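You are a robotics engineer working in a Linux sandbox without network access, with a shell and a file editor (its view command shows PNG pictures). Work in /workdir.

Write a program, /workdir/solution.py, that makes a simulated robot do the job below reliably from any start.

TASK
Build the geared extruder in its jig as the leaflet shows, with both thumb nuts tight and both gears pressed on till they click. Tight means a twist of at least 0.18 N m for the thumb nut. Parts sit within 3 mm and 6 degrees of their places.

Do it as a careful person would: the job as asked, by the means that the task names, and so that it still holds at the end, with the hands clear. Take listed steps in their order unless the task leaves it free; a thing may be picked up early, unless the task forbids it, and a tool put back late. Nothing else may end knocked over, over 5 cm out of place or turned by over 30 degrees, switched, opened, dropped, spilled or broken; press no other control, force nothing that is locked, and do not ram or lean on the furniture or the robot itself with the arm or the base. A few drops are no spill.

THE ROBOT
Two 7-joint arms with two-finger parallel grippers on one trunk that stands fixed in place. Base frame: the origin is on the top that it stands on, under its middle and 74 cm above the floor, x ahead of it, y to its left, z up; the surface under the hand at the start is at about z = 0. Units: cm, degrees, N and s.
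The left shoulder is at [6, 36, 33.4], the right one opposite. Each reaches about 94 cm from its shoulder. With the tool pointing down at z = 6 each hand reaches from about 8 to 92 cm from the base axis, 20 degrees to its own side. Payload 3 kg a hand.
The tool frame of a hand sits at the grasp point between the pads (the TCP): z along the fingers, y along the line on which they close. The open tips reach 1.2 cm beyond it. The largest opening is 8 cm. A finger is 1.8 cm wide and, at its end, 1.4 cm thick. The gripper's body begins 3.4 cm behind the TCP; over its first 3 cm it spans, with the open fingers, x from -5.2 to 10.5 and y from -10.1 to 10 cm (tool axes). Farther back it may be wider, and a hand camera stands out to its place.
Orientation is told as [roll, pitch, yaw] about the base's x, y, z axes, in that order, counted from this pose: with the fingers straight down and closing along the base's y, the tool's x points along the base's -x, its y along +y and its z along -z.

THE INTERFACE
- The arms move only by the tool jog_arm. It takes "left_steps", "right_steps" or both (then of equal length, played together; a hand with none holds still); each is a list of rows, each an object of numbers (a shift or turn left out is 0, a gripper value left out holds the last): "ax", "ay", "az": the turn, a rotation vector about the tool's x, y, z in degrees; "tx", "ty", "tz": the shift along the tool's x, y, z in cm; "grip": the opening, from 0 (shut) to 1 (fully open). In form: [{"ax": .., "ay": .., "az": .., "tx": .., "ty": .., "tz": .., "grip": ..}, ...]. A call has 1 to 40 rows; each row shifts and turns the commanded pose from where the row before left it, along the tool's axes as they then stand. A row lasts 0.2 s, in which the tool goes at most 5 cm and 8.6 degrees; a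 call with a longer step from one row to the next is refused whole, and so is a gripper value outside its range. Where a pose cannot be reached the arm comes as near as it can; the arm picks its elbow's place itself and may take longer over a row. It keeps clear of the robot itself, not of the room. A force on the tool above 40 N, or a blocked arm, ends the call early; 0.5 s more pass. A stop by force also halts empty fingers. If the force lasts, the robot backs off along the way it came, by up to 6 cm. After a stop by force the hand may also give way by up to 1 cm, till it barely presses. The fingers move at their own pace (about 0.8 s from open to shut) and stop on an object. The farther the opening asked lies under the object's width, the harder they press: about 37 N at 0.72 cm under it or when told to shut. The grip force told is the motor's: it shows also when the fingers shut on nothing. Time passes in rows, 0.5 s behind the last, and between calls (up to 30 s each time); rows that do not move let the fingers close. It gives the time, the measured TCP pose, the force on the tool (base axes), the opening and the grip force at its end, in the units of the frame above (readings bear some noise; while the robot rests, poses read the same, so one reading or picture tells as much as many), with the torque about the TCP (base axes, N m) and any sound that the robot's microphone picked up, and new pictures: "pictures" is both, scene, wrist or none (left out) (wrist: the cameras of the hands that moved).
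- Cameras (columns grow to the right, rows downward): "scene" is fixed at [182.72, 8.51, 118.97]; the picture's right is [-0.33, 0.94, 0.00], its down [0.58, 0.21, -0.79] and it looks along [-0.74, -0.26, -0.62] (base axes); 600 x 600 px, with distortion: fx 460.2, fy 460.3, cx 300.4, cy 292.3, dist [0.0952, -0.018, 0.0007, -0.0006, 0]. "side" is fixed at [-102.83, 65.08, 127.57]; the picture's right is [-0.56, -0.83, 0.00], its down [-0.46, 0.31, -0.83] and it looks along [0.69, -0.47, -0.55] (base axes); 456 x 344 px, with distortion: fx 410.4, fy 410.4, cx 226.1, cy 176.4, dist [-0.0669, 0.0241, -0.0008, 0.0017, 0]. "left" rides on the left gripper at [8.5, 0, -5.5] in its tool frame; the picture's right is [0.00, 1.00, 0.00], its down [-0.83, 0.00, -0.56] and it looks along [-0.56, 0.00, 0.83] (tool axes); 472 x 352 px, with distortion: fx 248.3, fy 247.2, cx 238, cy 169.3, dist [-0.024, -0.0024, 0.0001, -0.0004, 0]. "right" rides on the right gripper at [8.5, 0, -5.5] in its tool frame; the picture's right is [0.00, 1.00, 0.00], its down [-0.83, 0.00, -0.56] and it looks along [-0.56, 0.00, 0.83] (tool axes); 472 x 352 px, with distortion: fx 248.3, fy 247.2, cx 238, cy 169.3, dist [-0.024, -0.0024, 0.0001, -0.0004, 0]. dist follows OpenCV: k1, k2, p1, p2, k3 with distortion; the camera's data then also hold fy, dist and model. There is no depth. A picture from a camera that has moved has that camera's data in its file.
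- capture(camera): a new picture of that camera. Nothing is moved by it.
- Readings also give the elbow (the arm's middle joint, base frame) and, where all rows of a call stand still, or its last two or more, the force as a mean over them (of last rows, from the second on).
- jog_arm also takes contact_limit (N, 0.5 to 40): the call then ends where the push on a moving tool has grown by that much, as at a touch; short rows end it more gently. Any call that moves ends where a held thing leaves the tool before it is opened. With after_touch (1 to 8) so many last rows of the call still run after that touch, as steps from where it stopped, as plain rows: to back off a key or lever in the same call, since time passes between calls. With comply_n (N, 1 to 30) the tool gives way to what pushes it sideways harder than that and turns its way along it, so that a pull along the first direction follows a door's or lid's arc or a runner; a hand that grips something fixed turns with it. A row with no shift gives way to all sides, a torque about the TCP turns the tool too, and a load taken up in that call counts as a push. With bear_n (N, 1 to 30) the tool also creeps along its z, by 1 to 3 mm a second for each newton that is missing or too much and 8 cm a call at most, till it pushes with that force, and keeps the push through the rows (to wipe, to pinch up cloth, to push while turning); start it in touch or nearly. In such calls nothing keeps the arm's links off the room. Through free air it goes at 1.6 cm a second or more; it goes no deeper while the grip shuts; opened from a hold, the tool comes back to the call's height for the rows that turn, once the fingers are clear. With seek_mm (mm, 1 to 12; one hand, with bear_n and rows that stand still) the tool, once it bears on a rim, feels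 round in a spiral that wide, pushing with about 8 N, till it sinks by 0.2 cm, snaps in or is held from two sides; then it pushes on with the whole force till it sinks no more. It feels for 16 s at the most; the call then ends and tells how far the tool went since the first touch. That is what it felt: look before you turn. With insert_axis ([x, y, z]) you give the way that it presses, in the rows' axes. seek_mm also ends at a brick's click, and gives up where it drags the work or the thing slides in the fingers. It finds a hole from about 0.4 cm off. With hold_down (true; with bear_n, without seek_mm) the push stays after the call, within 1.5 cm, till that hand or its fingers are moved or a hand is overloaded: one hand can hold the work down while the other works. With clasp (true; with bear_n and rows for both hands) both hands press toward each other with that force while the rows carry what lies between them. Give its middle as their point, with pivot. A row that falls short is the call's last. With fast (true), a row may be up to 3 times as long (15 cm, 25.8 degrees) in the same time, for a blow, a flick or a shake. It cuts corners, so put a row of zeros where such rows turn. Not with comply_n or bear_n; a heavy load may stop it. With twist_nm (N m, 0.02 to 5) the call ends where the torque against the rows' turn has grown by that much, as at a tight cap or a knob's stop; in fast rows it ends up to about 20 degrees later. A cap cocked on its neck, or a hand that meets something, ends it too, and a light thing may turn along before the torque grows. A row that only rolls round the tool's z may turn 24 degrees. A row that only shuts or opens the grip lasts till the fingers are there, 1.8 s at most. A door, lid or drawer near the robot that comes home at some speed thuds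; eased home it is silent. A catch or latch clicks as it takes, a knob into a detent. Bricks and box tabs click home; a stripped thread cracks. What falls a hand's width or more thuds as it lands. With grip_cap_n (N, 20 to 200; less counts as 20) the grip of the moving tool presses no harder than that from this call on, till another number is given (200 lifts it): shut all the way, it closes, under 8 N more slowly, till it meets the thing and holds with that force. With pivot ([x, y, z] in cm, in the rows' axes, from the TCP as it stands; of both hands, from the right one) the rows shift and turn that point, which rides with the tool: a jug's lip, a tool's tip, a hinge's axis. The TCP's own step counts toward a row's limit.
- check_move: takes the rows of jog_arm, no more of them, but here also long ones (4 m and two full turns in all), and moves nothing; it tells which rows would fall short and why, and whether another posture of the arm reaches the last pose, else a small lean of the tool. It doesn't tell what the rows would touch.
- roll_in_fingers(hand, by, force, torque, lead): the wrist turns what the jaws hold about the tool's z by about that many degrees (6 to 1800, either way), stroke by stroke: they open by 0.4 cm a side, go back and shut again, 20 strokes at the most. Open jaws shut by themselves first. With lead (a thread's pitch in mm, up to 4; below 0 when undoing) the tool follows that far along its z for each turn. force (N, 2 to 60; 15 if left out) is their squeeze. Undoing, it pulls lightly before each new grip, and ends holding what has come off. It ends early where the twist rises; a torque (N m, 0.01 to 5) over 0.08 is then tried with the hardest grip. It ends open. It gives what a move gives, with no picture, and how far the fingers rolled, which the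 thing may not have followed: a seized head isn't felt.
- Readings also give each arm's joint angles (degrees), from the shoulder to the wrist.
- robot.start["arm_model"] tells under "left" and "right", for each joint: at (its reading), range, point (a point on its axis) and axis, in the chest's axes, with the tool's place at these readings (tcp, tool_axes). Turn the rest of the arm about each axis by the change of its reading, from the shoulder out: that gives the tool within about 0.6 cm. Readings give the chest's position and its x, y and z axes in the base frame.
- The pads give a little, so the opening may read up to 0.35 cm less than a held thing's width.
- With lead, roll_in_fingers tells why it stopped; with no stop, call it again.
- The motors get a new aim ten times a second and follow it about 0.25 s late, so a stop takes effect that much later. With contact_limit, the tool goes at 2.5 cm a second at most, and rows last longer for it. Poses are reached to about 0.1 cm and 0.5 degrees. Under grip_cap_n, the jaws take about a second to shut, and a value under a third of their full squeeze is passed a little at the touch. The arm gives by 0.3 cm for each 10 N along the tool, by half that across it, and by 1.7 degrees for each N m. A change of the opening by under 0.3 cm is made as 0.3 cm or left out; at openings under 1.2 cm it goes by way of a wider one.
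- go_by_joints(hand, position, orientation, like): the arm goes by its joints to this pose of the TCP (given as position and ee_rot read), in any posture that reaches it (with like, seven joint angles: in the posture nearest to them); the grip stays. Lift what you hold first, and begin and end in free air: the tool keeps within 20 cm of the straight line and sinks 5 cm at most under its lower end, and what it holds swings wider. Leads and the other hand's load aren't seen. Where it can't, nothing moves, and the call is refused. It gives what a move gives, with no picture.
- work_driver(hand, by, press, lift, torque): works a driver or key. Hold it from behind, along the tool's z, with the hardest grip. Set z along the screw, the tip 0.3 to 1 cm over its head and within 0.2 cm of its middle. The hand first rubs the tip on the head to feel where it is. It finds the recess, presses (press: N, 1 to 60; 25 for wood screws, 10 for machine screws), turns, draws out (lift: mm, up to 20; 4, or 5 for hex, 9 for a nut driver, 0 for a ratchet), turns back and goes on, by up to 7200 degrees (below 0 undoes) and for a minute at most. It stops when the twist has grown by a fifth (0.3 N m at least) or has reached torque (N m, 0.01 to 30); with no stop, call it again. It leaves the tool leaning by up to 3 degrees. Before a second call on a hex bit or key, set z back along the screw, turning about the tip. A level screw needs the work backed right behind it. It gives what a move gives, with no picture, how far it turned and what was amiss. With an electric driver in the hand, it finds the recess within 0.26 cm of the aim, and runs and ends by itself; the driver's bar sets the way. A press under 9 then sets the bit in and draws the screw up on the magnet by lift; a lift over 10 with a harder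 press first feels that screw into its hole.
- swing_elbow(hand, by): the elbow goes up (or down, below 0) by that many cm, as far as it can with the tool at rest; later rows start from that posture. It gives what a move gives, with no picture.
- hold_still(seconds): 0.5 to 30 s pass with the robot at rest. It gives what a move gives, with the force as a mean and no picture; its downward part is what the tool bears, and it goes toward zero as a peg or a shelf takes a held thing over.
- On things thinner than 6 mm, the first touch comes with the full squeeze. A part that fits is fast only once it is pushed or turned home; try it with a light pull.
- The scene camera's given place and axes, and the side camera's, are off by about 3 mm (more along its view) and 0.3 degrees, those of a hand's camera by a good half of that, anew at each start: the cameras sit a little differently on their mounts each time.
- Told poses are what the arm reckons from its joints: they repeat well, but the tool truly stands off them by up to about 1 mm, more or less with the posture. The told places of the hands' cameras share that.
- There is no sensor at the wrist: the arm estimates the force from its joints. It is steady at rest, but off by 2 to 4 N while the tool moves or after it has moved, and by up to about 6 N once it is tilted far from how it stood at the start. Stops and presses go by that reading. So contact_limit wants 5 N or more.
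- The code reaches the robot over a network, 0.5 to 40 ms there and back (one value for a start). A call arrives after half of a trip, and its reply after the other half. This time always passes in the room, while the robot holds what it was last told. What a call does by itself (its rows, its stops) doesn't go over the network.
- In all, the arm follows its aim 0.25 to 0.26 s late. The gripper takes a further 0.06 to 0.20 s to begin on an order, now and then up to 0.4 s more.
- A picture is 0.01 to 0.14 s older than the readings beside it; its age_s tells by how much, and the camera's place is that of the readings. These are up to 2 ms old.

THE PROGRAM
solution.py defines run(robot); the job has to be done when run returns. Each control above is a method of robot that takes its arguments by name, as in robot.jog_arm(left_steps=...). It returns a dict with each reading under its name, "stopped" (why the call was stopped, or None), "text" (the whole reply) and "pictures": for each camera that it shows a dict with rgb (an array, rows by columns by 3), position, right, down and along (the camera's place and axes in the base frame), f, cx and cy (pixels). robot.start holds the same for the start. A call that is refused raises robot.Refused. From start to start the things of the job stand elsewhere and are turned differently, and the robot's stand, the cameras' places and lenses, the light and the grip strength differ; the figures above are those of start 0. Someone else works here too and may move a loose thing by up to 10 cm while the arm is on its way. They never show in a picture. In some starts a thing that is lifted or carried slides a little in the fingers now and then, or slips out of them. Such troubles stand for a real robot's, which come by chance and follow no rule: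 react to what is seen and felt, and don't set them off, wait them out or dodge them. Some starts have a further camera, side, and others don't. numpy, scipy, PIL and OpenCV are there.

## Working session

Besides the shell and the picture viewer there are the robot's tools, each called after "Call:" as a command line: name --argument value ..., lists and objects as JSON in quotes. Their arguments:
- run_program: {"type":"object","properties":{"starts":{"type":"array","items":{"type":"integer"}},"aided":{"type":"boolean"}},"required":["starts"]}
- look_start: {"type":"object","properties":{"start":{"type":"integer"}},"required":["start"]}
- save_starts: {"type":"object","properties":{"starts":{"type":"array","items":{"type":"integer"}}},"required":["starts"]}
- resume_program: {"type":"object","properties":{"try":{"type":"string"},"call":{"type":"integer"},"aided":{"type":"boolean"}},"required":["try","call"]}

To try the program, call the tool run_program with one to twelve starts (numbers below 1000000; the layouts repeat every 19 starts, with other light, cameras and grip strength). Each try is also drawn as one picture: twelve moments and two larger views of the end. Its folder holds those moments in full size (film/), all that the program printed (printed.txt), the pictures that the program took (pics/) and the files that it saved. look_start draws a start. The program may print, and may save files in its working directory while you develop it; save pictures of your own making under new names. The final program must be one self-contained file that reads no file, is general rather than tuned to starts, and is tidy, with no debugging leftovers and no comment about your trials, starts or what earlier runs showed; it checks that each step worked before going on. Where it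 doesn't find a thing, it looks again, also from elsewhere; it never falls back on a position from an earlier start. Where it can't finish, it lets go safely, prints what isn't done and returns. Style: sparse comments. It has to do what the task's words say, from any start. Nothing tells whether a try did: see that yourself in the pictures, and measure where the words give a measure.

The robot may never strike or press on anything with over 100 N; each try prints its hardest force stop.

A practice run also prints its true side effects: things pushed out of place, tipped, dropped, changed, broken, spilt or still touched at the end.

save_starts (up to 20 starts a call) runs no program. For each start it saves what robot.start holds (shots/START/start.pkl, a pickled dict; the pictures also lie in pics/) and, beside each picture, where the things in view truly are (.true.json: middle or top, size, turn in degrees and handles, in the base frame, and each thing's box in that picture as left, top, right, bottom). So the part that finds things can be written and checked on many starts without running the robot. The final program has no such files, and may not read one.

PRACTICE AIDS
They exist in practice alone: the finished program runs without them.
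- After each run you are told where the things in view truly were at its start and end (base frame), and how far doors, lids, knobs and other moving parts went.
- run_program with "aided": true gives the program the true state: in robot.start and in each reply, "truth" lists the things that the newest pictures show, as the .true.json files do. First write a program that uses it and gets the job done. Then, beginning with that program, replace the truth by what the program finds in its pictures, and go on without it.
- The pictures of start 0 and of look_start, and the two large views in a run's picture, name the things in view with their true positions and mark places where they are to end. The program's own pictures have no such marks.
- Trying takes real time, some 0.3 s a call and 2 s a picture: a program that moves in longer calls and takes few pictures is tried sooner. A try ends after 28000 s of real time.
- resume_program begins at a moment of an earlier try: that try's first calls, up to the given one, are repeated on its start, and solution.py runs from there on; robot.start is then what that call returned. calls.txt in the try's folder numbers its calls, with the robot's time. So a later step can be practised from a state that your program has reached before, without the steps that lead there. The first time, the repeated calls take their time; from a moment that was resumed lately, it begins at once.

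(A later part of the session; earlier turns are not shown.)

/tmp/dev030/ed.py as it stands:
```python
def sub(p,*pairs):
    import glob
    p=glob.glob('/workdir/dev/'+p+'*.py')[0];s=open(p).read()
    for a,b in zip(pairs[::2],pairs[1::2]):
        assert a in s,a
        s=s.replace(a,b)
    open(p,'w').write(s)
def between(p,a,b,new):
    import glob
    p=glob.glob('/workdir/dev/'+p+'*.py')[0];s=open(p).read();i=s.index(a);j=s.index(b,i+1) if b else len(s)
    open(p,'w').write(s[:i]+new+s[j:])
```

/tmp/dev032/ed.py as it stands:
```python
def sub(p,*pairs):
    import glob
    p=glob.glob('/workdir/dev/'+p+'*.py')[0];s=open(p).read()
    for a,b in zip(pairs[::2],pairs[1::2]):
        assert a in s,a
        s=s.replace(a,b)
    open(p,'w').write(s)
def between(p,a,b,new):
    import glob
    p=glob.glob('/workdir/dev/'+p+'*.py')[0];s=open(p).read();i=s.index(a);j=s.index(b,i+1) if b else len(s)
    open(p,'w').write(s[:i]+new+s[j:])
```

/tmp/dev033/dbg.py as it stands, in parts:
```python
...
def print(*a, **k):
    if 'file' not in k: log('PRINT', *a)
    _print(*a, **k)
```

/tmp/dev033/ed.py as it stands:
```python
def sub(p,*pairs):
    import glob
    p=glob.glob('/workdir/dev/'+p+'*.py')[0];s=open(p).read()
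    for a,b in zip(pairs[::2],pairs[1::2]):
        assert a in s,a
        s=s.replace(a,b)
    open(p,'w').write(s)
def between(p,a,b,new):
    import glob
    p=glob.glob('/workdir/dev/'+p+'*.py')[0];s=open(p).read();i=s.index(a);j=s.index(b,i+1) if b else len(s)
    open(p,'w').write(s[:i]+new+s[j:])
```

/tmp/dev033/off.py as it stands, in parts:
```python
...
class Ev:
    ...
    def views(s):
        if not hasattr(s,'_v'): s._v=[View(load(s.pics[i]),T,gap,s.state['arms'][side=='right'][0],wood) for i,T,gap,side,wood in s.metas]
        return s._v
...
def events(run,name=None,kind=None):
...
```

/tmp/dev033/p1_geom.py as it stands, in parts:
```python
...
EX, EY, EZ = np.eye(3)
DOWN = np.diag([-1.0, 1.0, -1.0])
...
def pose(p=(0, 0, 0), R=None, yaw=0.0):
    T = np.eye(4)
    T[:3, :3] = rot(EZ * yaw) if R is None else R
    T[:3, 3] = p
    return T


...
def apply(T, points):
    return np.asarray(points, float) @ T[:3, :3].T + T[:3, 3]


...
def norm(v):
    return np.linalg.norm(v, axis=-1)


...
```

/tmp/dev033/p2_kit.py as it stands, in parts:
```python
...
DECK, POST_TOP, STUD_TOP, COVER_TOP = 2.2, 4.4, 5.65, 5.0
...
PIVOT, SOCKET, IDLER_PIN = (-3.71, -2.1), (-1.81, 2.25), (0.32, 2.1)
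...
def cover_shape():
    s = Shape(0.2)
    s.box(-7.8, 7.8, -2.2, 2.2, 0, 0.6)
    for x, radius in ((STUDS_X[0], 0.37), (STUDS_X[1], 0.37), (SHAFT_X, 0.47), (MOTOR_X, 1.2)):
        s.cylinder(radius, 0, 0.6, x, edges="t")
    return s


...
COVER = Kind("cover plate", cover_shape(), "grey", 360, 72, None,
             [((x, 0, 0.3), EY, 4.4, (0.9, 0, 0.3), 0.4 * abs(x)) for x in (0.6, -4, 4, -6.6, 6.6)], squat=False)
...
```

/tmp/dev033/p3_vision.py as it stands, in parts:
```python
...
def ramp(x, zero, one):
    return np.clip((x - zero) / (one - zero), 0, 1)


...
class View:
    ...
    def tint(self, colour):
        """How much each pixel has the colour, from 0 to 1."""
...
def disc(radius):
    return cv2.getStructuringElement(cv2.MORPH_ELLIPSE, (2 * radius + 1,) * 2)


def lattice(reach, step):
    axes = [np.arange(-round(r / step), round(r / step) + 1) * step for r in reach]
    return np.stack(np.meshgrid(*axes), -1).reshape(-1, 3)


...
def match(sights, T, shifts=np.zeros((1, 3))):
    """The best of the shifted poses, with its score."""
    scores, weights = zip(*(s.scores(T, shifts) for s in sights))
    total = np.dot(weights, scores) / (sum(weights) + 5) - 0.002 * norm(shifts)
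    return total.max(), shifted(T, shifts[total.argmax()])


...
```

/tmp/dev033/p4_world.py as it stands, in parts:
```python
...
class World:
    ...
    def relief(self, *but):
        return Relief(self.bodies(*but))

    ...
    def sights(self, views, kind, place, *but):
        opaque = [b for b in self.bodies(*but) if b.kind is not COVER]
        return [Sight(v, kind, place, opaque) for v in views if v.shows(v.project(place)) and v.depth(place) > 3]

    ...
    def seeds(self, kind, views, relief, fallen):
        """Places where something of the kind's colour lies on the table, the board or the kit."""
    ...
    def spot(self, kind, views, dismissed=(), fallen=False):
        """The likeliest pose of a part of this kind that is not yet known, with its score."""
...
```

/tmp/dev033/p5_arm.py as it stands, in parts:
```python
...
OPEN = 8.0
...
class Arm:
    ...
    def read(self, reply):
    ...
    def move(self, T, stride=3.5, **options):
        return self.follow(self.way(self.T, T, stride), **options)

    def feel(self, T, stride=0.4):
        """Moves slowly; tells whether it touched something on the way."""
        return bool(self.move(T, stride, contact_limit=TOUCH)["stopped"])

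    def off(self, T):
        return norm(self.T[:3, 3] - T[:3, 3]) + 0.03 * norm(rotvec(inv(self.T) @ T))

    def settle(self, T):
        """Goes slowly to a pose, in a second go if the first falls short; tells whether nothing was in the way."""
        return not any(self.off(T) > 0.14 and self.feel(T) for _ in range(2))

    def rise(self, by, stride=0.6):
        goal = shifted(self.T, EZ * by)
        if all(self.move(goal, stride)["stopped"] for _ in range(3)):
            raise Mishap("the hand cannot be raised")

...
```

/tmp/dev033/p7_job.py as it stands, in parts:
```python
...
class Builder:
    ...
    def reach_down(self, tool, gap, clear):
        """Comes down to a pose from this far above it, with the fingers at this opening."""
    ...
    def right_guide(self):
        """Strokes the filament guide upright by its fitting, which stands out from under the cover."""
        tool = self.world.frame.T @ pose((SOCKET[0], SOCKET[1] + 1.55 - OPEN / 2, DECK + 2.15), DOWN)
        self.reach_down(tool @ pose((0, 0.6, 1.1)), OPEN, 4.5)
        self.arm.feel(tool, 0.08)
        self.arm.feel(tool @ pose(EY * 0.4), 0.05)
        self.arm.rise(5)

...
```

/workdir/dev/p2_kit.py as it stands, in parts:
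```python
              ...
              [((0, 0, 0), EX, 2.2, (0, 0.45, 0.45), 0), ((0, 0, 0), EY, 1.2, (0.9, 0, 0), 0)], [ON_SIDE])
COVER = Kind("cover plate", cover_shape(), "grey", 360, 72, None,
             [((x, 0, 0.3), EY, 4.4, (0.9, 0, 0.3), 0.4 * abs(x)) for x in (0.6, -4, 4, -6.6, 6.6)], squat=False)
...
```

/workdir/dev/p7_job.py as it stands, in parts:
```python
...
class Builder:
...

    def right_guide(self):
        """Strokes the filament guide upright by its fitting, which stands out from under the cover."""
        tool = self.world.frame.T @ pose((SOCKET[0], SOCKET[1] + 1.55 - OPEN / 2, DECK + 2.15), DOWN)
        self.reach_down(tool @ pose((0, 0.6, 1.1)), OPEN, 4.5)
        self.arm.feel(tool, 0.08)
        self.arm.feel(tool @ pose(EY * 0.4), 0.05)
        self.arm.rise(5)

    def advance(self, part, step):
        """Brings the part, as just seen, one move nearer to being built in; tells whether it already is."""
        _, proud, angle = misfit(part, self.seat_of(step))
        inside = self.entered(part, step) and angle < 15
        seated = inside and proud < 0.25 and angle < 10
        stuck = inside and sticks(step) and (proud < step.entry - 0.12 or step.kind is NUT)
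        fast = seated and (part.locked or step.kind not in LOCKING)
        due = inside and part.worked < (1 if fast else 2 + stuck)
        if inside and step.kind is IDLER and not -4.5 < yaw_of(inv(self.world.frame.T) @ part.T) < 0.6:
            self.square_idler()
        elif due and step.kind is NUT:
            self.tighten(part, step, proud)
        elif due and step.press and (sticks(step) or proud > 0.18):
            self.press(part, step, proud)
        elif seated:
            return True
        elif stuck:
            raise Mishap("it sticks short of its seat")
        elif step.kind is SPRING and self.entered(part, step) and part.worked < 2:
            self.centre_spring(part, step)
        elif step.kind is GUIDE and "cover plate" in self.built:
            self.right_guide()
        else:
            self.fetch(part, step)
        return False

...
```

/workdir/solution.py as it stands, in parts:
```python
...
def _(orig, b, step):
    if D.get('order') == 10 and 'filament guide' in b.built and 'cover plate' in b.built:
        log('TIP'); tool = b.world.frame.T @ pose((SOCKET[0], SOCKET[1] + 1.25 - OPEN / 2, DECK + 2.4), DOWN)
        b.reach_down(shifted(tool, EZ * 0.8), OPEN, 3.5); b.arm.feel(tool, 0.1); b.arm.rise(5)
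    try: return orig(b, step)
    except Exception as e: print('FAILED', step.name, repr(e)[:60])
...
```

```bash
cd /workdir
awk '/STEP 14/,0' runs/033_start0/log.txt | grep "examine\|spot" | head -4 | cut -c1-170; awk '/STEP 4/,/STEP 5/' runs/033_start3/log.txt | grep "examine\|spot\|DROP\|PRINT" | head -12 | cut -c1-170;  for r in runs/03[023]_*; do awk '/STEP 14/,0' $r/log.txt | grep -m1 examine | awk '{printf "%s ", $6}'; done; echo; for s in 0 2 61 5 10 12 13 17; do awk '/STEP 11/,/STEP 12/' runs/033_start$s/log.txt | grep examine | sed -E 's/.*tilt ([0-9]+) err.*/\1/' | tr '\n' ' '; echo "| s$s"; done; cat dev/p3_vision.py | sed -n 1,200p
```

```text
[778 2042] examine filament guide 0.33 [46.15 8.42 3.04] yaw 5.2 tilt 0.0 | true [46.0 8.8 4.0] yaw 180.0 tilt 0 err [0.1 0.14 0.04]
[782 2059] spot filament guide 0.00 None
[790 2071] spot filament guide 0.00 None
[798 2084] spot filament guide 0.00 None
[177 473] examine bearing 0.77 [75.7 -2.96 1.61] yaw -12.0 tilt 0.0 | true [75.7 -3.0 2.0] yaw 180.0 tilt 0 err [0. 0.04 0.01]
[192 498] DROP bearing [44.36 5.98 11.15]
[193 499] PRINT idler bearing: it slipped out of the fingers
[200 510] examine bearing 0.41 [44.09 4.13 5.75] yaw 178.5 tilt 90.0 | true [46.4 6.1 3.4] yaw 7.0 tilt 0 err [-2.71 -1.95 2.35]
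[202 524] PRINT idler bearing: it is no longer where it was
[209 542] examine bearing 0.43 [44.94 4.47 4.24] yaw 174.5 tilt 77.1 | true [46.4 6.1 3.4] yaw 7.0 tilt 0 err [-1.85 -1.62 0.92]
[214 615] examine bearing 0.44 [45.03 4.84 3.63] yaw -178.1 tilt 58.4 | true [46.4 6.1 3.4] yaw 7.0 tilt 0 err [-1.71 -1.25 0.44]
[214 615] PRINT idler bearing: the fingers cannot get at it
[221 686] examine bearing 0.75 [46.41 6.1 3.84] yaw -98.5 tilt 180.0 | true [46.4 6.1 3.4] yaw 7.0 tilt 0 err [0.01 -0. 0.04]
[221 686] PRINT idler bearing: the fingers cannot get at it
[228 757] examine bearing 0.75 [46.39 6.06 3.06] yaw 0.0 tilt 0.0 | true [46.4 6.1 3.4] yaw 7.0 tilt 0 err [-0.01 -0.04 0.06]
[228 757] PRINT idler bearing: the fingers cannot get at it
0.56 0.54 0.49 0.53 0.55 0.54 0.50 0.49 0.41 0.40 0.54 0.43 0.47 0.47 0.41 0.42 0.55 0.57 0.33 0.73 0.41 0.50 0.39 0.46 0.52 0.53 0.56 
0 | s0
0 | s2
0 | s61
0 | s5
0 | s10
27 0 | s12
31 26 26 0 | s13
27 27 27 27 27 12 12 0 | s17

# ---------------------------------------------------------------- vision

WOOD = np.array([190.0, 150.0, 97.0], np.float32)
BINS = 8


def ramp(x, zero, one):
    return np.clip((x - zero) / (one - zero), 0, 1)


def wood_colour(rgb):
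    image = cv2.blur(rgb, (3, 3)).astype(np.float32)
    r, g, b = image.transpose(2, 0, 1)
    wood = (r > 1.08 * g) & (r < 1.7 * g) & (b < 0.85 * g) & (b > 0.4 * g) & (r > 1.5 * b) & (g > 0.7 * np.median(g))
    return np.median(image[wood], 0) if wood.mean() > 0.03 else None


def camera_of(picture):
    u, _, vt = np.linalg.svd(np.c_[picture["right"], picture["down"], picture["along"]])
    return pose(picture["position"], u @ vt)


class View:
    """A wrist picture, white-balanced on the board's wood."""

    def __init__(self, picture, tool, gap, mount, wood):
        self.T = tool @ mount
        self.tool, self.fingers = tool, Body(None, tool, finger_shape(gap))
        self.focal = np.array([picture["f"], picture.get("fy", picture["f"])])
        self.centre = np.array([picture["cx"], picture["cy"]]) - 0.5
        self.lens = np.asarray(picture.get("dist", np.zeros(5)), float)
        self.image = cv2.GaussianBlur(picture["rgb"].astype(np.float32) * (WOOD / wood), (0, 0), 0.65)
        self.size = np.array(self.image.shape[1::-1])
        gx, gy = (cv2.Scharr(self.image, -1, *d) / 16 for d in ((1, 0), (0, 1)))
        self.noise = float(np.median(norm(gx)))
        slopes = np.array([norm(gx * x + gy * y) for x, y in circle(1, 2 * BINS)[:BINS].tolist()])
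        excess = (slopes - np.roll(slopes, BINS // 2, 0) - self.noise).clip(0)
        self.edges = excess / (excess + 10)

    def _distort(self, xy):
        k1, k2, p1, p2, k3 = self.lens
        x, y = xy[..., 0], xy[..., 1]
        r = x * x + y * y
        g = 1 + r * (k1 + r * (k2 + r * k3))
        return np.stack([x * g + 2 * p1 * x * y + p2 * (r + 2 * x * x), y * g + p1 * (r + 2 * y * y) + 2 * p2 * x * y], -1)

    def project(self, points):
        c = (points - self.T[:3, 3]) @ self.T[:3, :3]
        return self._distort((c[..., :2] / c[..., 2:].clip(0.5)).clip(-1.8, 1.8)) * self.focal + self.centre

    def depth(self, points):
        return (points - self.T[:3, 3]) @ self.T[:3, 2]

    def rays(self, pixels):
        seen = xy = (pixels - self.centre) / self.focal
        for _ in range(3):
            xy = xy + seen - self._distort(xy)
        return xy @ self.T[:3, :2].T + self.T[:3, 2]

    def on_level(self, pixel, z):
        ray = self.rays(pixel)
        return self.T[:3, 3] + ray * (z - self.T[2, 3]) / min(ray[2], -0.05)

    def shows(self, pixels, margin=4):
        return ((pixels >= margin) & (pixels < self.size - 1 - margin)).all(-1)

    def at(self, image, pixels):
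        x, y = np.moveaxis(np.rint(pixels).astype(int).clip(0, self.size - 1), -1, 0)
        return image[y, x]

    def tint(self, colour):
        """How much each pixel has the colour, from 0 to 1."""
        r, g, b = self.image.transpose(2, 0, 1) + 4
        warm, blue = r / g, b / g
        if colour == "red":
            return ramp(warm, 1.35, 1.65) * ramp(blue, 0.6, 0.72)
        if colour == "orange":
            return ramp(warm, 1.45, 1.75) * ramp(blue, 0.9, 0.78)
        if colour == "green":
            return ramp(warm, 0.98, 0.82) * ramp(blue, 1.05, 0.9)
        if colour == "black":
            return ramp(r, 135, 100) * np.maximum(ramp(blue, 0.66, 0.78), ramp(r, 70, 50)) * ramp(blue, 1.5, 1.3)
        if colour == "grey":
            return ramp(blue, 0.69, 0.76) * ramp(warm, 1.23, 1.16)
        yellow = ramp(blue, 0.58, 0.46) * ramp(warm, 0.9, 1.05) * ramp(warm, 1.95, 1.7)
        return cv2.morphologyEx(yellow, cv2.MORPH_CLOSE, disc(3)) if colour == "coil" else yellow

    def depth_map(self, bodies, box=None):
        """The depth at which the fingers or the bodies block each pixel."""
        box = np.array([[0, 0], self.size]) if box is None else box
        nearest = np.full(self.size[::-1], 1e3, np.float32)
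        for body in [self.fingers, *bodies]:
            eye = apply(inv(body.T), self.T[:3, 3])
            for solid in body.shape.solids:
                corners = apply(body.T, solid[2])
                pixels = self.project(corners) if self.depth(corners).min() > 0.5 else box
                x0, y0 = np.maximum(pixels.min(0) - 3, box[0]).astype(int)
                x1, y1 = np.minimum(pixels.max(0) + 4, box[1]).astype(int)
                if x0 < x1 and y0 < y1:
                    rays = self.rays(np.stack(np.meshgrid(np.arange(x0, x1), np.arange(y0, y1)), -1))
                    hit = body.shape.cast(eye, rays @ body.T[:3, :3], solid)[..., 0]
                    nearest[y0:y1, x0:x1] = np.minimum(nearest[y0:y1, x0:x1], hit)
        return cv2.erode(nearest, disc(2))

    def blobs(self, colour, z, least, most, known=()):
        """Where patches of the colour, of an area in this range, lie at height z."""
        mask = (self.tint(colour) > 0.5) & (cv2.erode(self.depth_map(known), disc(4)) > 999)
        found = []
        for darker in (np.inf, 80, 55) if colour == "black" else (np.inf,):
            patches = (mask & (self.image[..., 0] < darker)).astype(np.uint8)
            _, _, stats, centres = cv2.connectedComponentsWithStats(patches)
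            for count, centre in zip(stats[1:, 4], centres[1:]):
                if count >= 12 and self.shows(centre, 5):
                    p = self.on_level(centre, z)
                    if least < count * (self.depth(p) / self.focal[0]) ** 2 < most:
                        found.append(p)
        return found

    def nearest_edges(self, image, pixels, normals, reach):
        """The offset to the likeliest edge along each normal, and the trust in it."""
        steps = np.arange(-reach - 1, reach + 1.01, 0.5)
        profile = 0
        for side in (-1, 0, 1):
            grid = (pixels + side * normals[:, ::-1] * [1, -1])[:, None] + steps[:, None] * normals[:, None]
            profile = profile + np.atleast_3d(cv2.remap(image, grid.astype(np.float32), None, cv2.INTER_CUBIC)) / 3
        slope = norm(profile[:, 2:] - profile[:, :-2])
        steps, inner = steps[2:-2], slope[:, 1:-1]
        peak = (inner >= slope[:, 2:]) & (inner > slope[:, :-2])
        best = (peak * inner / (inner + 30) * np.exp(-0.5 * (steps / (0.7 * reach)) ** 2)).argmax(1)
        rows = np.arange(len(best))
        before, top, after = (slope[rows, best + i] for i in range(3))
        offset = steps[best] + 0.25 * ((before - after) / np.minimum(before - 2 * top + after, -1e-6)).clip(-1, 1)
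        return offset, peak[rows, best] * ramp(top, 1.5 * self.noise + 1, 1.5 * self.noise + 9)


def disc(radius):
    return cv2.getStructuringElement(cv2.MORPH_ELLIPSE, (2 * radius + 1,) * 2)


def lattice(reach, step):
    axes = [np.arange(-round(r / step), round(r / step) + 1) * step for r in reach]
    return np.stack(np.meshgrid(*axes), -1).reshape(-1, 3)


def thinned(array, most):
    return array[::len(array) // most + 1]


class Sight:
    """One kind of part near one place in one view, behind whatever else is known to be there."""

    def __init__(self, view, kind, place, others, slack=2.0):
        self.view, self.kind, self.shape = view, kind, kind.shape
        radius = 1.5 * (kind.shape.radius() + slack) * view.focal[0] / max(view.depth(place), 3)
        box = (view.project(place) + [[-radius], [radius]]).clip(0, view.size)
        self.blocked = view.depth_map(others, box)
        self.tint = view.tint(kind.colour) if any(kind.shape.tinted) else None

    def _clear(self, pixels, depth):
        return self.view.shows(pixels) & (0.98 * depth < self.view.at(self.blocked, pixels))

    def edges(self, T, most=2000):
        """The edge points in sight, their pixels and their normals in the picture."""
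        eye = apply(inv(T), self.view.T[:3, 3])
        points, tangents = (thinned(a, most) for a in self.shape.edges_from(eye))
        world = apply(T, points)
        pixels = self.view.project(world)
        along = self.view.project(apply(T, points + 0.01 * tangents)) - pixels
        normals = unit(along)[:, ::-1] * [1, -1]
        seen = self._clear(pixels, self.view.depth(world)) & ~self.shape.hides(points, eye)
        if self.kind.colour == "coil":
            rays = self.view.rays(np.stack([pixels + normals, pixels - normals])) @ T[:3, :3]
            seen &= np.isinf(self.shape.cast(eye, rays).min(-1)).any(0)
        return world[seen], pixels[seen], normals[seen]

    def share(self, T):
        """How much of the part is in the picture and not behind other things."""
        points = apply(T, thinned(self.shape.wire, 60))
        return self._clear(self.view.project(points), self.view.depth(points) - 0.5).mean()

    def _patches(self, T):
        """Pixels that should have the part's colour, and pixels round it that should not."""
        corners = self.view.project(apply(T, self.shape.corners))
        step = max(1.0, np.sqrt(np.prod(np.ptp(corners, axis=0) + 1)) / 22)
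        low, high = corners.min(0) - 2 * step, corners.max(0) + 3 * step
        pixels = np.stack(np.meshgrid(*(np.arange(a, b, step) for a, b in zip(low, high))), -1)
        hits = self.shape.cast(apply(inv(T), self.view.T[:3, 3]), self.view.rays(pixels) @ T[:3, :3])
        depth = hits.min(-1)
        solid = np.isfinite(depth)
        inside = solid & np.array(self.shape.tinted)[hits.argmin(-1)]
        around = (cv2.dilate(inside.astype(np.uint8), disc(2)) > 0) & ~inside
        clear = self._clear(pixels, np.where(solid, depth, self.view.depth(apply(T, self.shape.corners)).min()))
        return pixels[inside & clear], pixels[around & clear]

    def scores(self, T, shifts=np.zeros((1, 3))):
        """How well the picture bears out the pose under each shift (0 to 1), and the weight of that."""
        view = self.view
        _, pixels, normals = self.edges(T, 300)
        if len(pixels) < 12:
```

```bash
cd /workdir && for s in 12 13 17; do echo s$s; awk '/STEP 11/,/STEP 12/' runs/033_start$s/log.txt | grep "examine\|TOUCH\|PRINT\|>> right" | sed -E 's/examine filament guide/ex/; s/ err.*//; s/ F \[.*//; s/PRINT.*/MET/' | cut -d']' -f2- | tr '\n' ';' | sed 's/>> right_guide;/\n/g'; echo; done; sed -n 200,310p dev/p3_vision.py
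```

```text
s12
 ex 0.59 [45.85 8.08 3.26] yaw -0.2 tilt 26.9 | true [45.8 9.0 3.8] yaw -180.0 tilt 27; 
 TOUCH p [45.85 6.4 4.54]; TOUCH p [45.82 6.14 4.97]; ex 0.52 [45.85 8.18 3.03] yaw -1.4 tilt 0.0 | true [45.8 8.7 4.0] yaw -180.0 tilt 0;
s13
 ex 0.55 [40.79 8.05 3.29] yaw -0.7 tilt 30.6 | true [40.8 9.1 3.8] yaw 180.0 tilt 31; 
 TOUCH p [40.83 6.37 4.51]; TOUCH p [40.83 6.05 5.07]; ex 0.52 [40.88 8.01 3.19] yaw -1.1 tilt 26.9 | true [40.8 9.0 3.8] yaw -180.0 tilt 26; 
 TOUCH p [40.81 6.38 4.51]; TOUCH p [40.78 6.09 4.89]; ex 0.59 [40.9 7.99 3.21] yaw 0.5 tilt 26.2 | true [40.9 9.0 3.8] yaw -180.0 tilt 26; 
 TOUCH p [40.79 6.34 4.52]; ex 0.54 [40.89 8.14 3.02] yaw -0.4 tilt 0.0 | true [40.9 8.7 4.0] yaw 180.0 tilt 0;
s17
 ex 0.52 [45.98 8.02 3.23] yaw -0.6 tilt 26.3 | true [45.9 8.9 3.8] yaw 180.0 tilt 27; 
 TOUCH p [45.98 6.4 4.56]; MET; ex 0.53 [45.97 7.98 3.21] yaw -2.4 tilt 27.6 | true [45.9 8.9 3.8] yaw 180.0 tilt 27; 
 TOUCH p [45.91 6.34 4.56]; MET; ex 0.52 [45.95 8. 3.22] yaw -2.2 tilt 27.5 | true [45.9 8.9 3.8] yaw 180.0 tilt 27; 
 TOUCH p [45.92 6.36 4.56]; MET; ex 0.52 [45.98 8.13 3.15] yaw 0.2 tilt 20.3 | true [45.9 8.9 3.8] yaw 180.0 tilt 27; 
 TOUCH p [45.9 6.37 4.54]; MET; ex 0.54 [45.98 7.97 3.24] yaw -2.6 tilt 27.9 | true [45.9 8.9 3.8] yaw 180.0 tilt 27; 
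 TOUCH p [45.94 6.28 4.54]; TOUCH p [45.98 6.05 4.86]; ex 0.53 [45.93 8.05 3.12] yaw -2.6 tilt 12.2 | true [45.9 8.8 4.0] yaw 180.0 tilt 12; 
 TOUCH p [45.94 6.35 4.56]; MET; ex 0.54 [45.96 8.07 3.12] yaw -1.9 tilt 11.6 | true [45.9 8.8 4.0] yaw 180.0 tilt 12; 
 TOUCH p [46.02 6.34 4.53]; ex 0.50 [45.93 8.12 3.03] yaw -2.1 tilt 0.0 | true [45.9 8.7 4.0] yaw 180.0 tilt 0;
        if len(pixels) < 12:
            return np.zeros(len(shifts)), 0.0
        middle = apply(T, self.shape.middle())
        moves = np.rint(view.project(middle + shifts) - view.project(middle))
        _, first, back = np.unique(moves @ [1, 4096], return_index=True, return_inverse=True)
        moves = moves[first][:, None]
        bins = np.rint(np.arctan2(normals[:, 1], normals[:, 0]) * BINS / np.pi).astype(int) % BINS
        x, y = np.moveaxis(np.rint(pixels + moves).astype(int).clip(0, view.size - 1), -1, 0)
        score = view.edges[bins, y, x].mean(1)
        if self.tint is not None:
            inside, around = self._patches(T)
            if min(len(inside), len(around)) > 3:
                means = [view.at(self.tint, thinned(p, 120) + moves).mean(1) for p in (inside, around)]
                share = 0.45 * min(1.0, len(inside) / 60)
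                score = (1 - share) * score + share * (means[0] - means[1])
        return score[back], len(pixels)


def match(sights, T, shifts=np.zeros((1, 3))):
    """The best of the shifted poses, with its score."""
    scores, weights = zip(*(s.scores(T, shifts) for s in sights))
    total = np.dot(weights, scores) / (sum(weights) + 5) - 0.002 * norm(shifts)
    return total.max(), shifted(T, shifts[total.argmax()])


def turned(shape, T, R):
    """The pose with the same middle and the orientation R."""
    return pose(apply(T, shape.middle()) - R @ shape.middle(), R)


def climb(sights, T, axes, free, turns=(16, 8, 4)):
    """Improves a pose by turns about the axes and by shifts along the free directions."""
    shape = sights[0].shape
    for turn in turns:
        step = 0.04 + 0.008 * turn
        shifts = lattice([4 * step * (i < len(free)) for i in range(3)], step)[:, :len(free)] @ np.array(free)
        for _ in range(5):
            options = [np.eye(3)] + [rot(axis * turn * side) for axis in axes for side in (1, -1)]
            results = [match(sights, turned(shape, T, R @ T[:3, :3]), shifts) for R in options]
            best = int(np.argmax([r[0] - 0.003 * (i > 0) for i, r in enumerate(results)]))
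            score, T = results[best]
            if best == 0:
                break
    return score, T


def edge_equations(sight, T, reach):
    """Offsets of the picture's edges from the model's, their weights and their change with a shift of each point."""
    view = sight.view
    world, pixels, normals = sight.edges(T)
    if len(world) < 8:
        return np.zeros((0, 3)), np.zeros(0), np.zeros(0), np.zeros((0, 3))
    image = cv2.GaussianBlur(sight.tint, (0, 0), 1) * 100 if sight.kind.colour == "coil" else view.image
    offset, trust = view.nearest_edges(image, pixels, normals, reach)
    slope = np.stack([np.sum((view.project(world + 1e-3 * e) - pixels) * normals, 1) for e in np.eye(3)], 1) / 1e-3
    return world, offset, trust / (1 + (offset / (0.4 * reach)) ** 2) ** 2, slope


def refine(sights, T, prior=None, spread=(1, 1, 1, 10, 10, 10), axes=np.eye(3), reaches=(3, 3, 2, 2, 1.5, 1.5)):
    """Fits a pose to the edges, drawn to a prior with this spread along and about the axes.

    The arm's small errors are allowed for in all views but the last, which the result agrees with."""
    shape = sights[0].shape
    prior = T if prior is None else prior
    drift = np.zeros((len(sights), 3))
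    stiffness = 1 / np.r_[spread, np.full(drift.size - 3, 0.03), np.full(3, 0.003)] ** 2
    for reach in reaches:
        middle = apply(T, shape.middle())
        away = np.r_[(middle - apply(prior, shape.middle())) @ axes, rotvec(T @ inv(prior)) @ axes, drift.ravel()]
        H, b = np.diag(stiffness), -stiffness * away
        for i, sight in enumerate(sights):
            world, offset, weight, slope = edge_equations(sight, shifted(T, drift[i]), reach)
            J = np.zeros((len(world), len(b)))
            J[:, :6] = np.c_[slope @ axes, np.radians(np.cross(world - middle, slope)) @ axes]
            J[:, 6 + 3 * i:9 + 3 * i] = slope
            H += J.T @ (J * weight[:, None])
            b += J.T @ (weight * offset)
        step = np.linalg.solve(H, b)
        T = shifted(turned(shape, T, rot(axes @ step[3:6]) @ T[:3, :3]), axes @ step[:3])
        drift += step[6:].reshape(-1, 3)
    return T


def calibrate(views, T, mount):
    """Fits the camera's place on the hand together with the frame's pose, from views all round it."""
    sights = [Sight(view, FRAME, T[:3, 3], []) for view in views]
    stiffness = 1 / np.r_[[1, 1, 0.01, 0.01, 0.01, 5], [0.3] * 3, [0.3] * 3, [0.02] * 3 * len(views)] ** 2
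    offsets = [match([sight], T, lattice((1.5, 1.5, 0), 0.06))[1][:3, 3] - T[:3, 3] for sight in sights]
    total = np.r_[np.zeros(12), np.ravel(offsets)]
    for reach in (4, 4, 3, 3, 2, 2, 1.5, 1.5):
        total[:6] = 0, 0, T[2, 3] - BOARD, *rotvec(swing(EZ, T[:3, 2]))
        H, b = np.diag(stiffness), -stiffness * total
        for i, sight in enumerate(sights):
            camera = sight.view.T = sight.view.tool @ mount
            own = slice(12 + 3 * i, 15 + 3 * i)
            world, offset, weight, slope = edge_equations(sight, shifted(T, total[own]), reach)
            J = np.zeros((len(world), len(b)))
            J[:, :6] = np.c_[slope, np.radians(np.cross(world - T[:3, 3], slope))]
            J[:, 6:9] = -slope @ camera[:3, :3]
            J[:, 9:12] = -np.radians(np.cross(world - camera[:3, 3], slope)) @ camera[:3, :3]
            J[:, own] = slope
            H += J.T @ (J * weight[:, None])
            b += J.T @ (weight * offset)
        step = np.linalg.solve(H, b)
        total += step
        T = pose(T[:3, 3] + step[:3], rot(step[3:6]) @ T[:3, :3])
        mount = mount @ pose(step[6:9], rot(step[9:12]))
    return T, mount
```

```bash
cd /workdir && cat > /tmp/t7.py <<'EOF'
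exec(open('/workdir/dev/off.py').read())
ims=[]
for run,call in (('033_start10',317),('033_start8',583)):
    e=[e for e in events(run,'spot') if e.call==call][0]
    print(np.array(e.world.seeds(COVER,e.views,e.world.relief(),True)), e.world.leaflet.T[:3,3])
    v=e.views[0];ims+=[v.image.clip(0,255).astype(np.uint8),np.dstack([v.tint('grey')*255]*3).astype(np.uint8)]
    t=[t for t in e.truth if t['name']=='cover plate'][0];T=pose(np.array(t['centre'])-[0,0,.3],yaw=t['yaw']+180)
    print('true score',match(e.world.sights(e.views,COVER,T[:3,3]),T,lattice((.5,.5,0),.1))[0])
cv2.imwrite('/tmp/a.jpg',np.vstack([np.hstack(ims[:2]),np.hstack(ims[2:])])[...,::-1])
EOF
python3 /tmp/t7.py
```

```text
[[ 42.49 -19.13   0.89]
 [ 73.71 -20.4    0.89]
 [ 46.61 -18.37   1.55]] [ 47.41 -21.02   0.4 ]
true score 0.39704697483156354
[[ 42.36 -19.34   0.9 ]
 [ 73.57 -20.29   0.9 ]
 [ 47.05 -19.17   0.9 ]
 [ 45.16  -4.79   1.56]] [ 47.48 -21.54   0.4 ]
true score 0.3590325322832798
```

View /tmp/a.jpg

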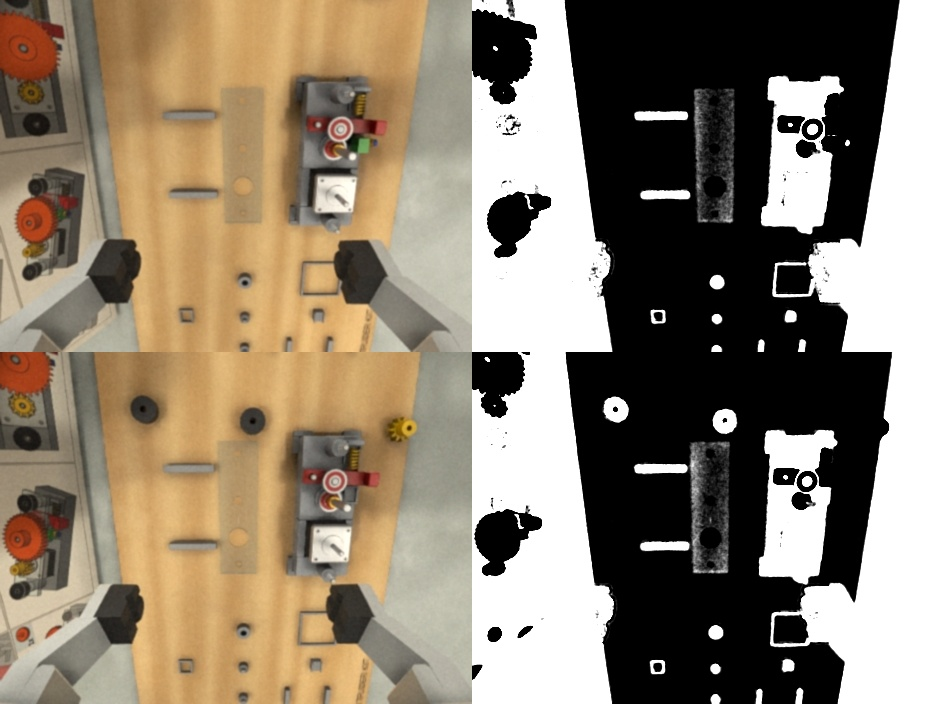

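```bash
cd /workdir && cat > /tmp/e1.py <<'EOF'
exec(open('dev/ed.py').read())
sub('p3','''        yellow = ramp(blue, 0.58''','''        if colour == "clear":
            film = ramp(blue, 0.66, 0.7) * ramp(blue, 0.88, 0.82) * ramp(warm, 1.26, 1.21)
            return cv2.morphologyEx(cv2.blur(film, (3, 3)), cv2.MORPH_OPEN, disc(5))
        yellow = ramp(blue, 0.58''')
sub('p2','cover_shape(), "grey"','cover_shape(), "clear"')
between('p7','    def right_guide(self):','    def advance','''    def right_guide(self):
        """Strokes the filament guide upright by its fitting, which stands out from under the cover."""
        arm, tool = self.arm, self.world.frame.T @ pose((SOCKET[0], SOCKET[1] + 1.5 - OPEN / 2, DECK + 2.6), DOWN)
        self.reach_down(tool @ pose((0, 0.3, -0.2)), OPEN, 3.5)
        arm.settle(tool @ pose((0, 0.7, 0.1)))
        arm.settle(tool @ pose((0, 0.7, 0.9)))
        arm.feel(arm.T @ pose(EY * -0.45), 0.05)
        arm.move(tool, 0.08)
        arm.move(tool @ pose(EY * 0.35), 0.05)
        arm.rise(5)

''')
s=open('dev/stress.txt').read().replace("1.25 - OPEN / 2, DECK + 2.4","1.15 - OPEN / 2, DECK + 2.25");open('dev/stress.txt','w').write(s)
EOF
python3 /tmp/e1.py; cat > /tmp/t7.py <<'EOF'
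exec(open('/workdir/dev/off.py').read())
import os
for d in sorted(glob.glob('/workdir/runs/03[023]_*')):
    run=os.path.basename(d);out=[]
    for e in events(run,'spot',COVER)[:2]:
        t=[t['centre'] for t in e.truth if t['name']=='cover plate'] or [apply(e.world.board.T,(0,-15,1.3))]
        out.append(sorted(round(float(norm(p-t[0])),1) for p in e.world.seeds(COVER,e.views,e.world.relief(),True)))
        if e.call>40: sc,T=e.world.spot(COVER,e.views,fallen=True);out.append('%.2f %s'%(sc,None if T is None else apply(T,(0,0,.3))-t[0]))
    print(run.replace('start',''),*out,end=' | ')
EOF
timeout 550 python3 /tmp/t7.py
```

```text
030_20 [0.8, 28.4] | 030_21 [0.9] | 030_22 [0.8] | 030_24 [0.8, 6.9] | 030_25 [1.0, 7.4] | 030_29 [1.2] | 030_31 [0.9] | 030_33 [1.0, 6.7] [1.1] 0.41 [-0.05 -0.09 -0.09] | 030_34 [1.0] | 030_35 [1.1, 6.6] | 030_36 [1.1] | 030_37 [0.9, 6.6] | 032_38 [0.8] | 032_40 [1.0, 7.5] | 032_42 [1.0, 7.7] | 032_45 [1.1] | 032_46 [1.1] | 032_47 [1.1] | 032_48 [1.1, 7.1] | 032_49 [1.1] | 032_51 [1.0] | 032_52 [1.2, 6.7] | 032_53 [1.0] [0.8] 0.46 [ 0.06 -0.01 -0.04] | 032_61 [1.0, 7.1] | 033_0 [1.0] | 033_1 [1.3] | 033_10 [1.2, 6.9] [1.0] 0.39 [ 0.09 -0.04 -0.15] | 033_12 [0.9, 6.6] [0.6, 6.5, 6.8] 1.00 [ 0.09 -0.05 -0.09] | 033_13 [1.0] | 033_17 [0.9] | 033_2 [1.0] | 033_3 [1.2, 7.0] | 033_5 [1.2] | 033_6 [0.9, 6.7] | 033_61 [1.3, 7.1] | 033_8 [0.9] [1.0] 0.35 [-0.09  0.04  0.33] | 
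```

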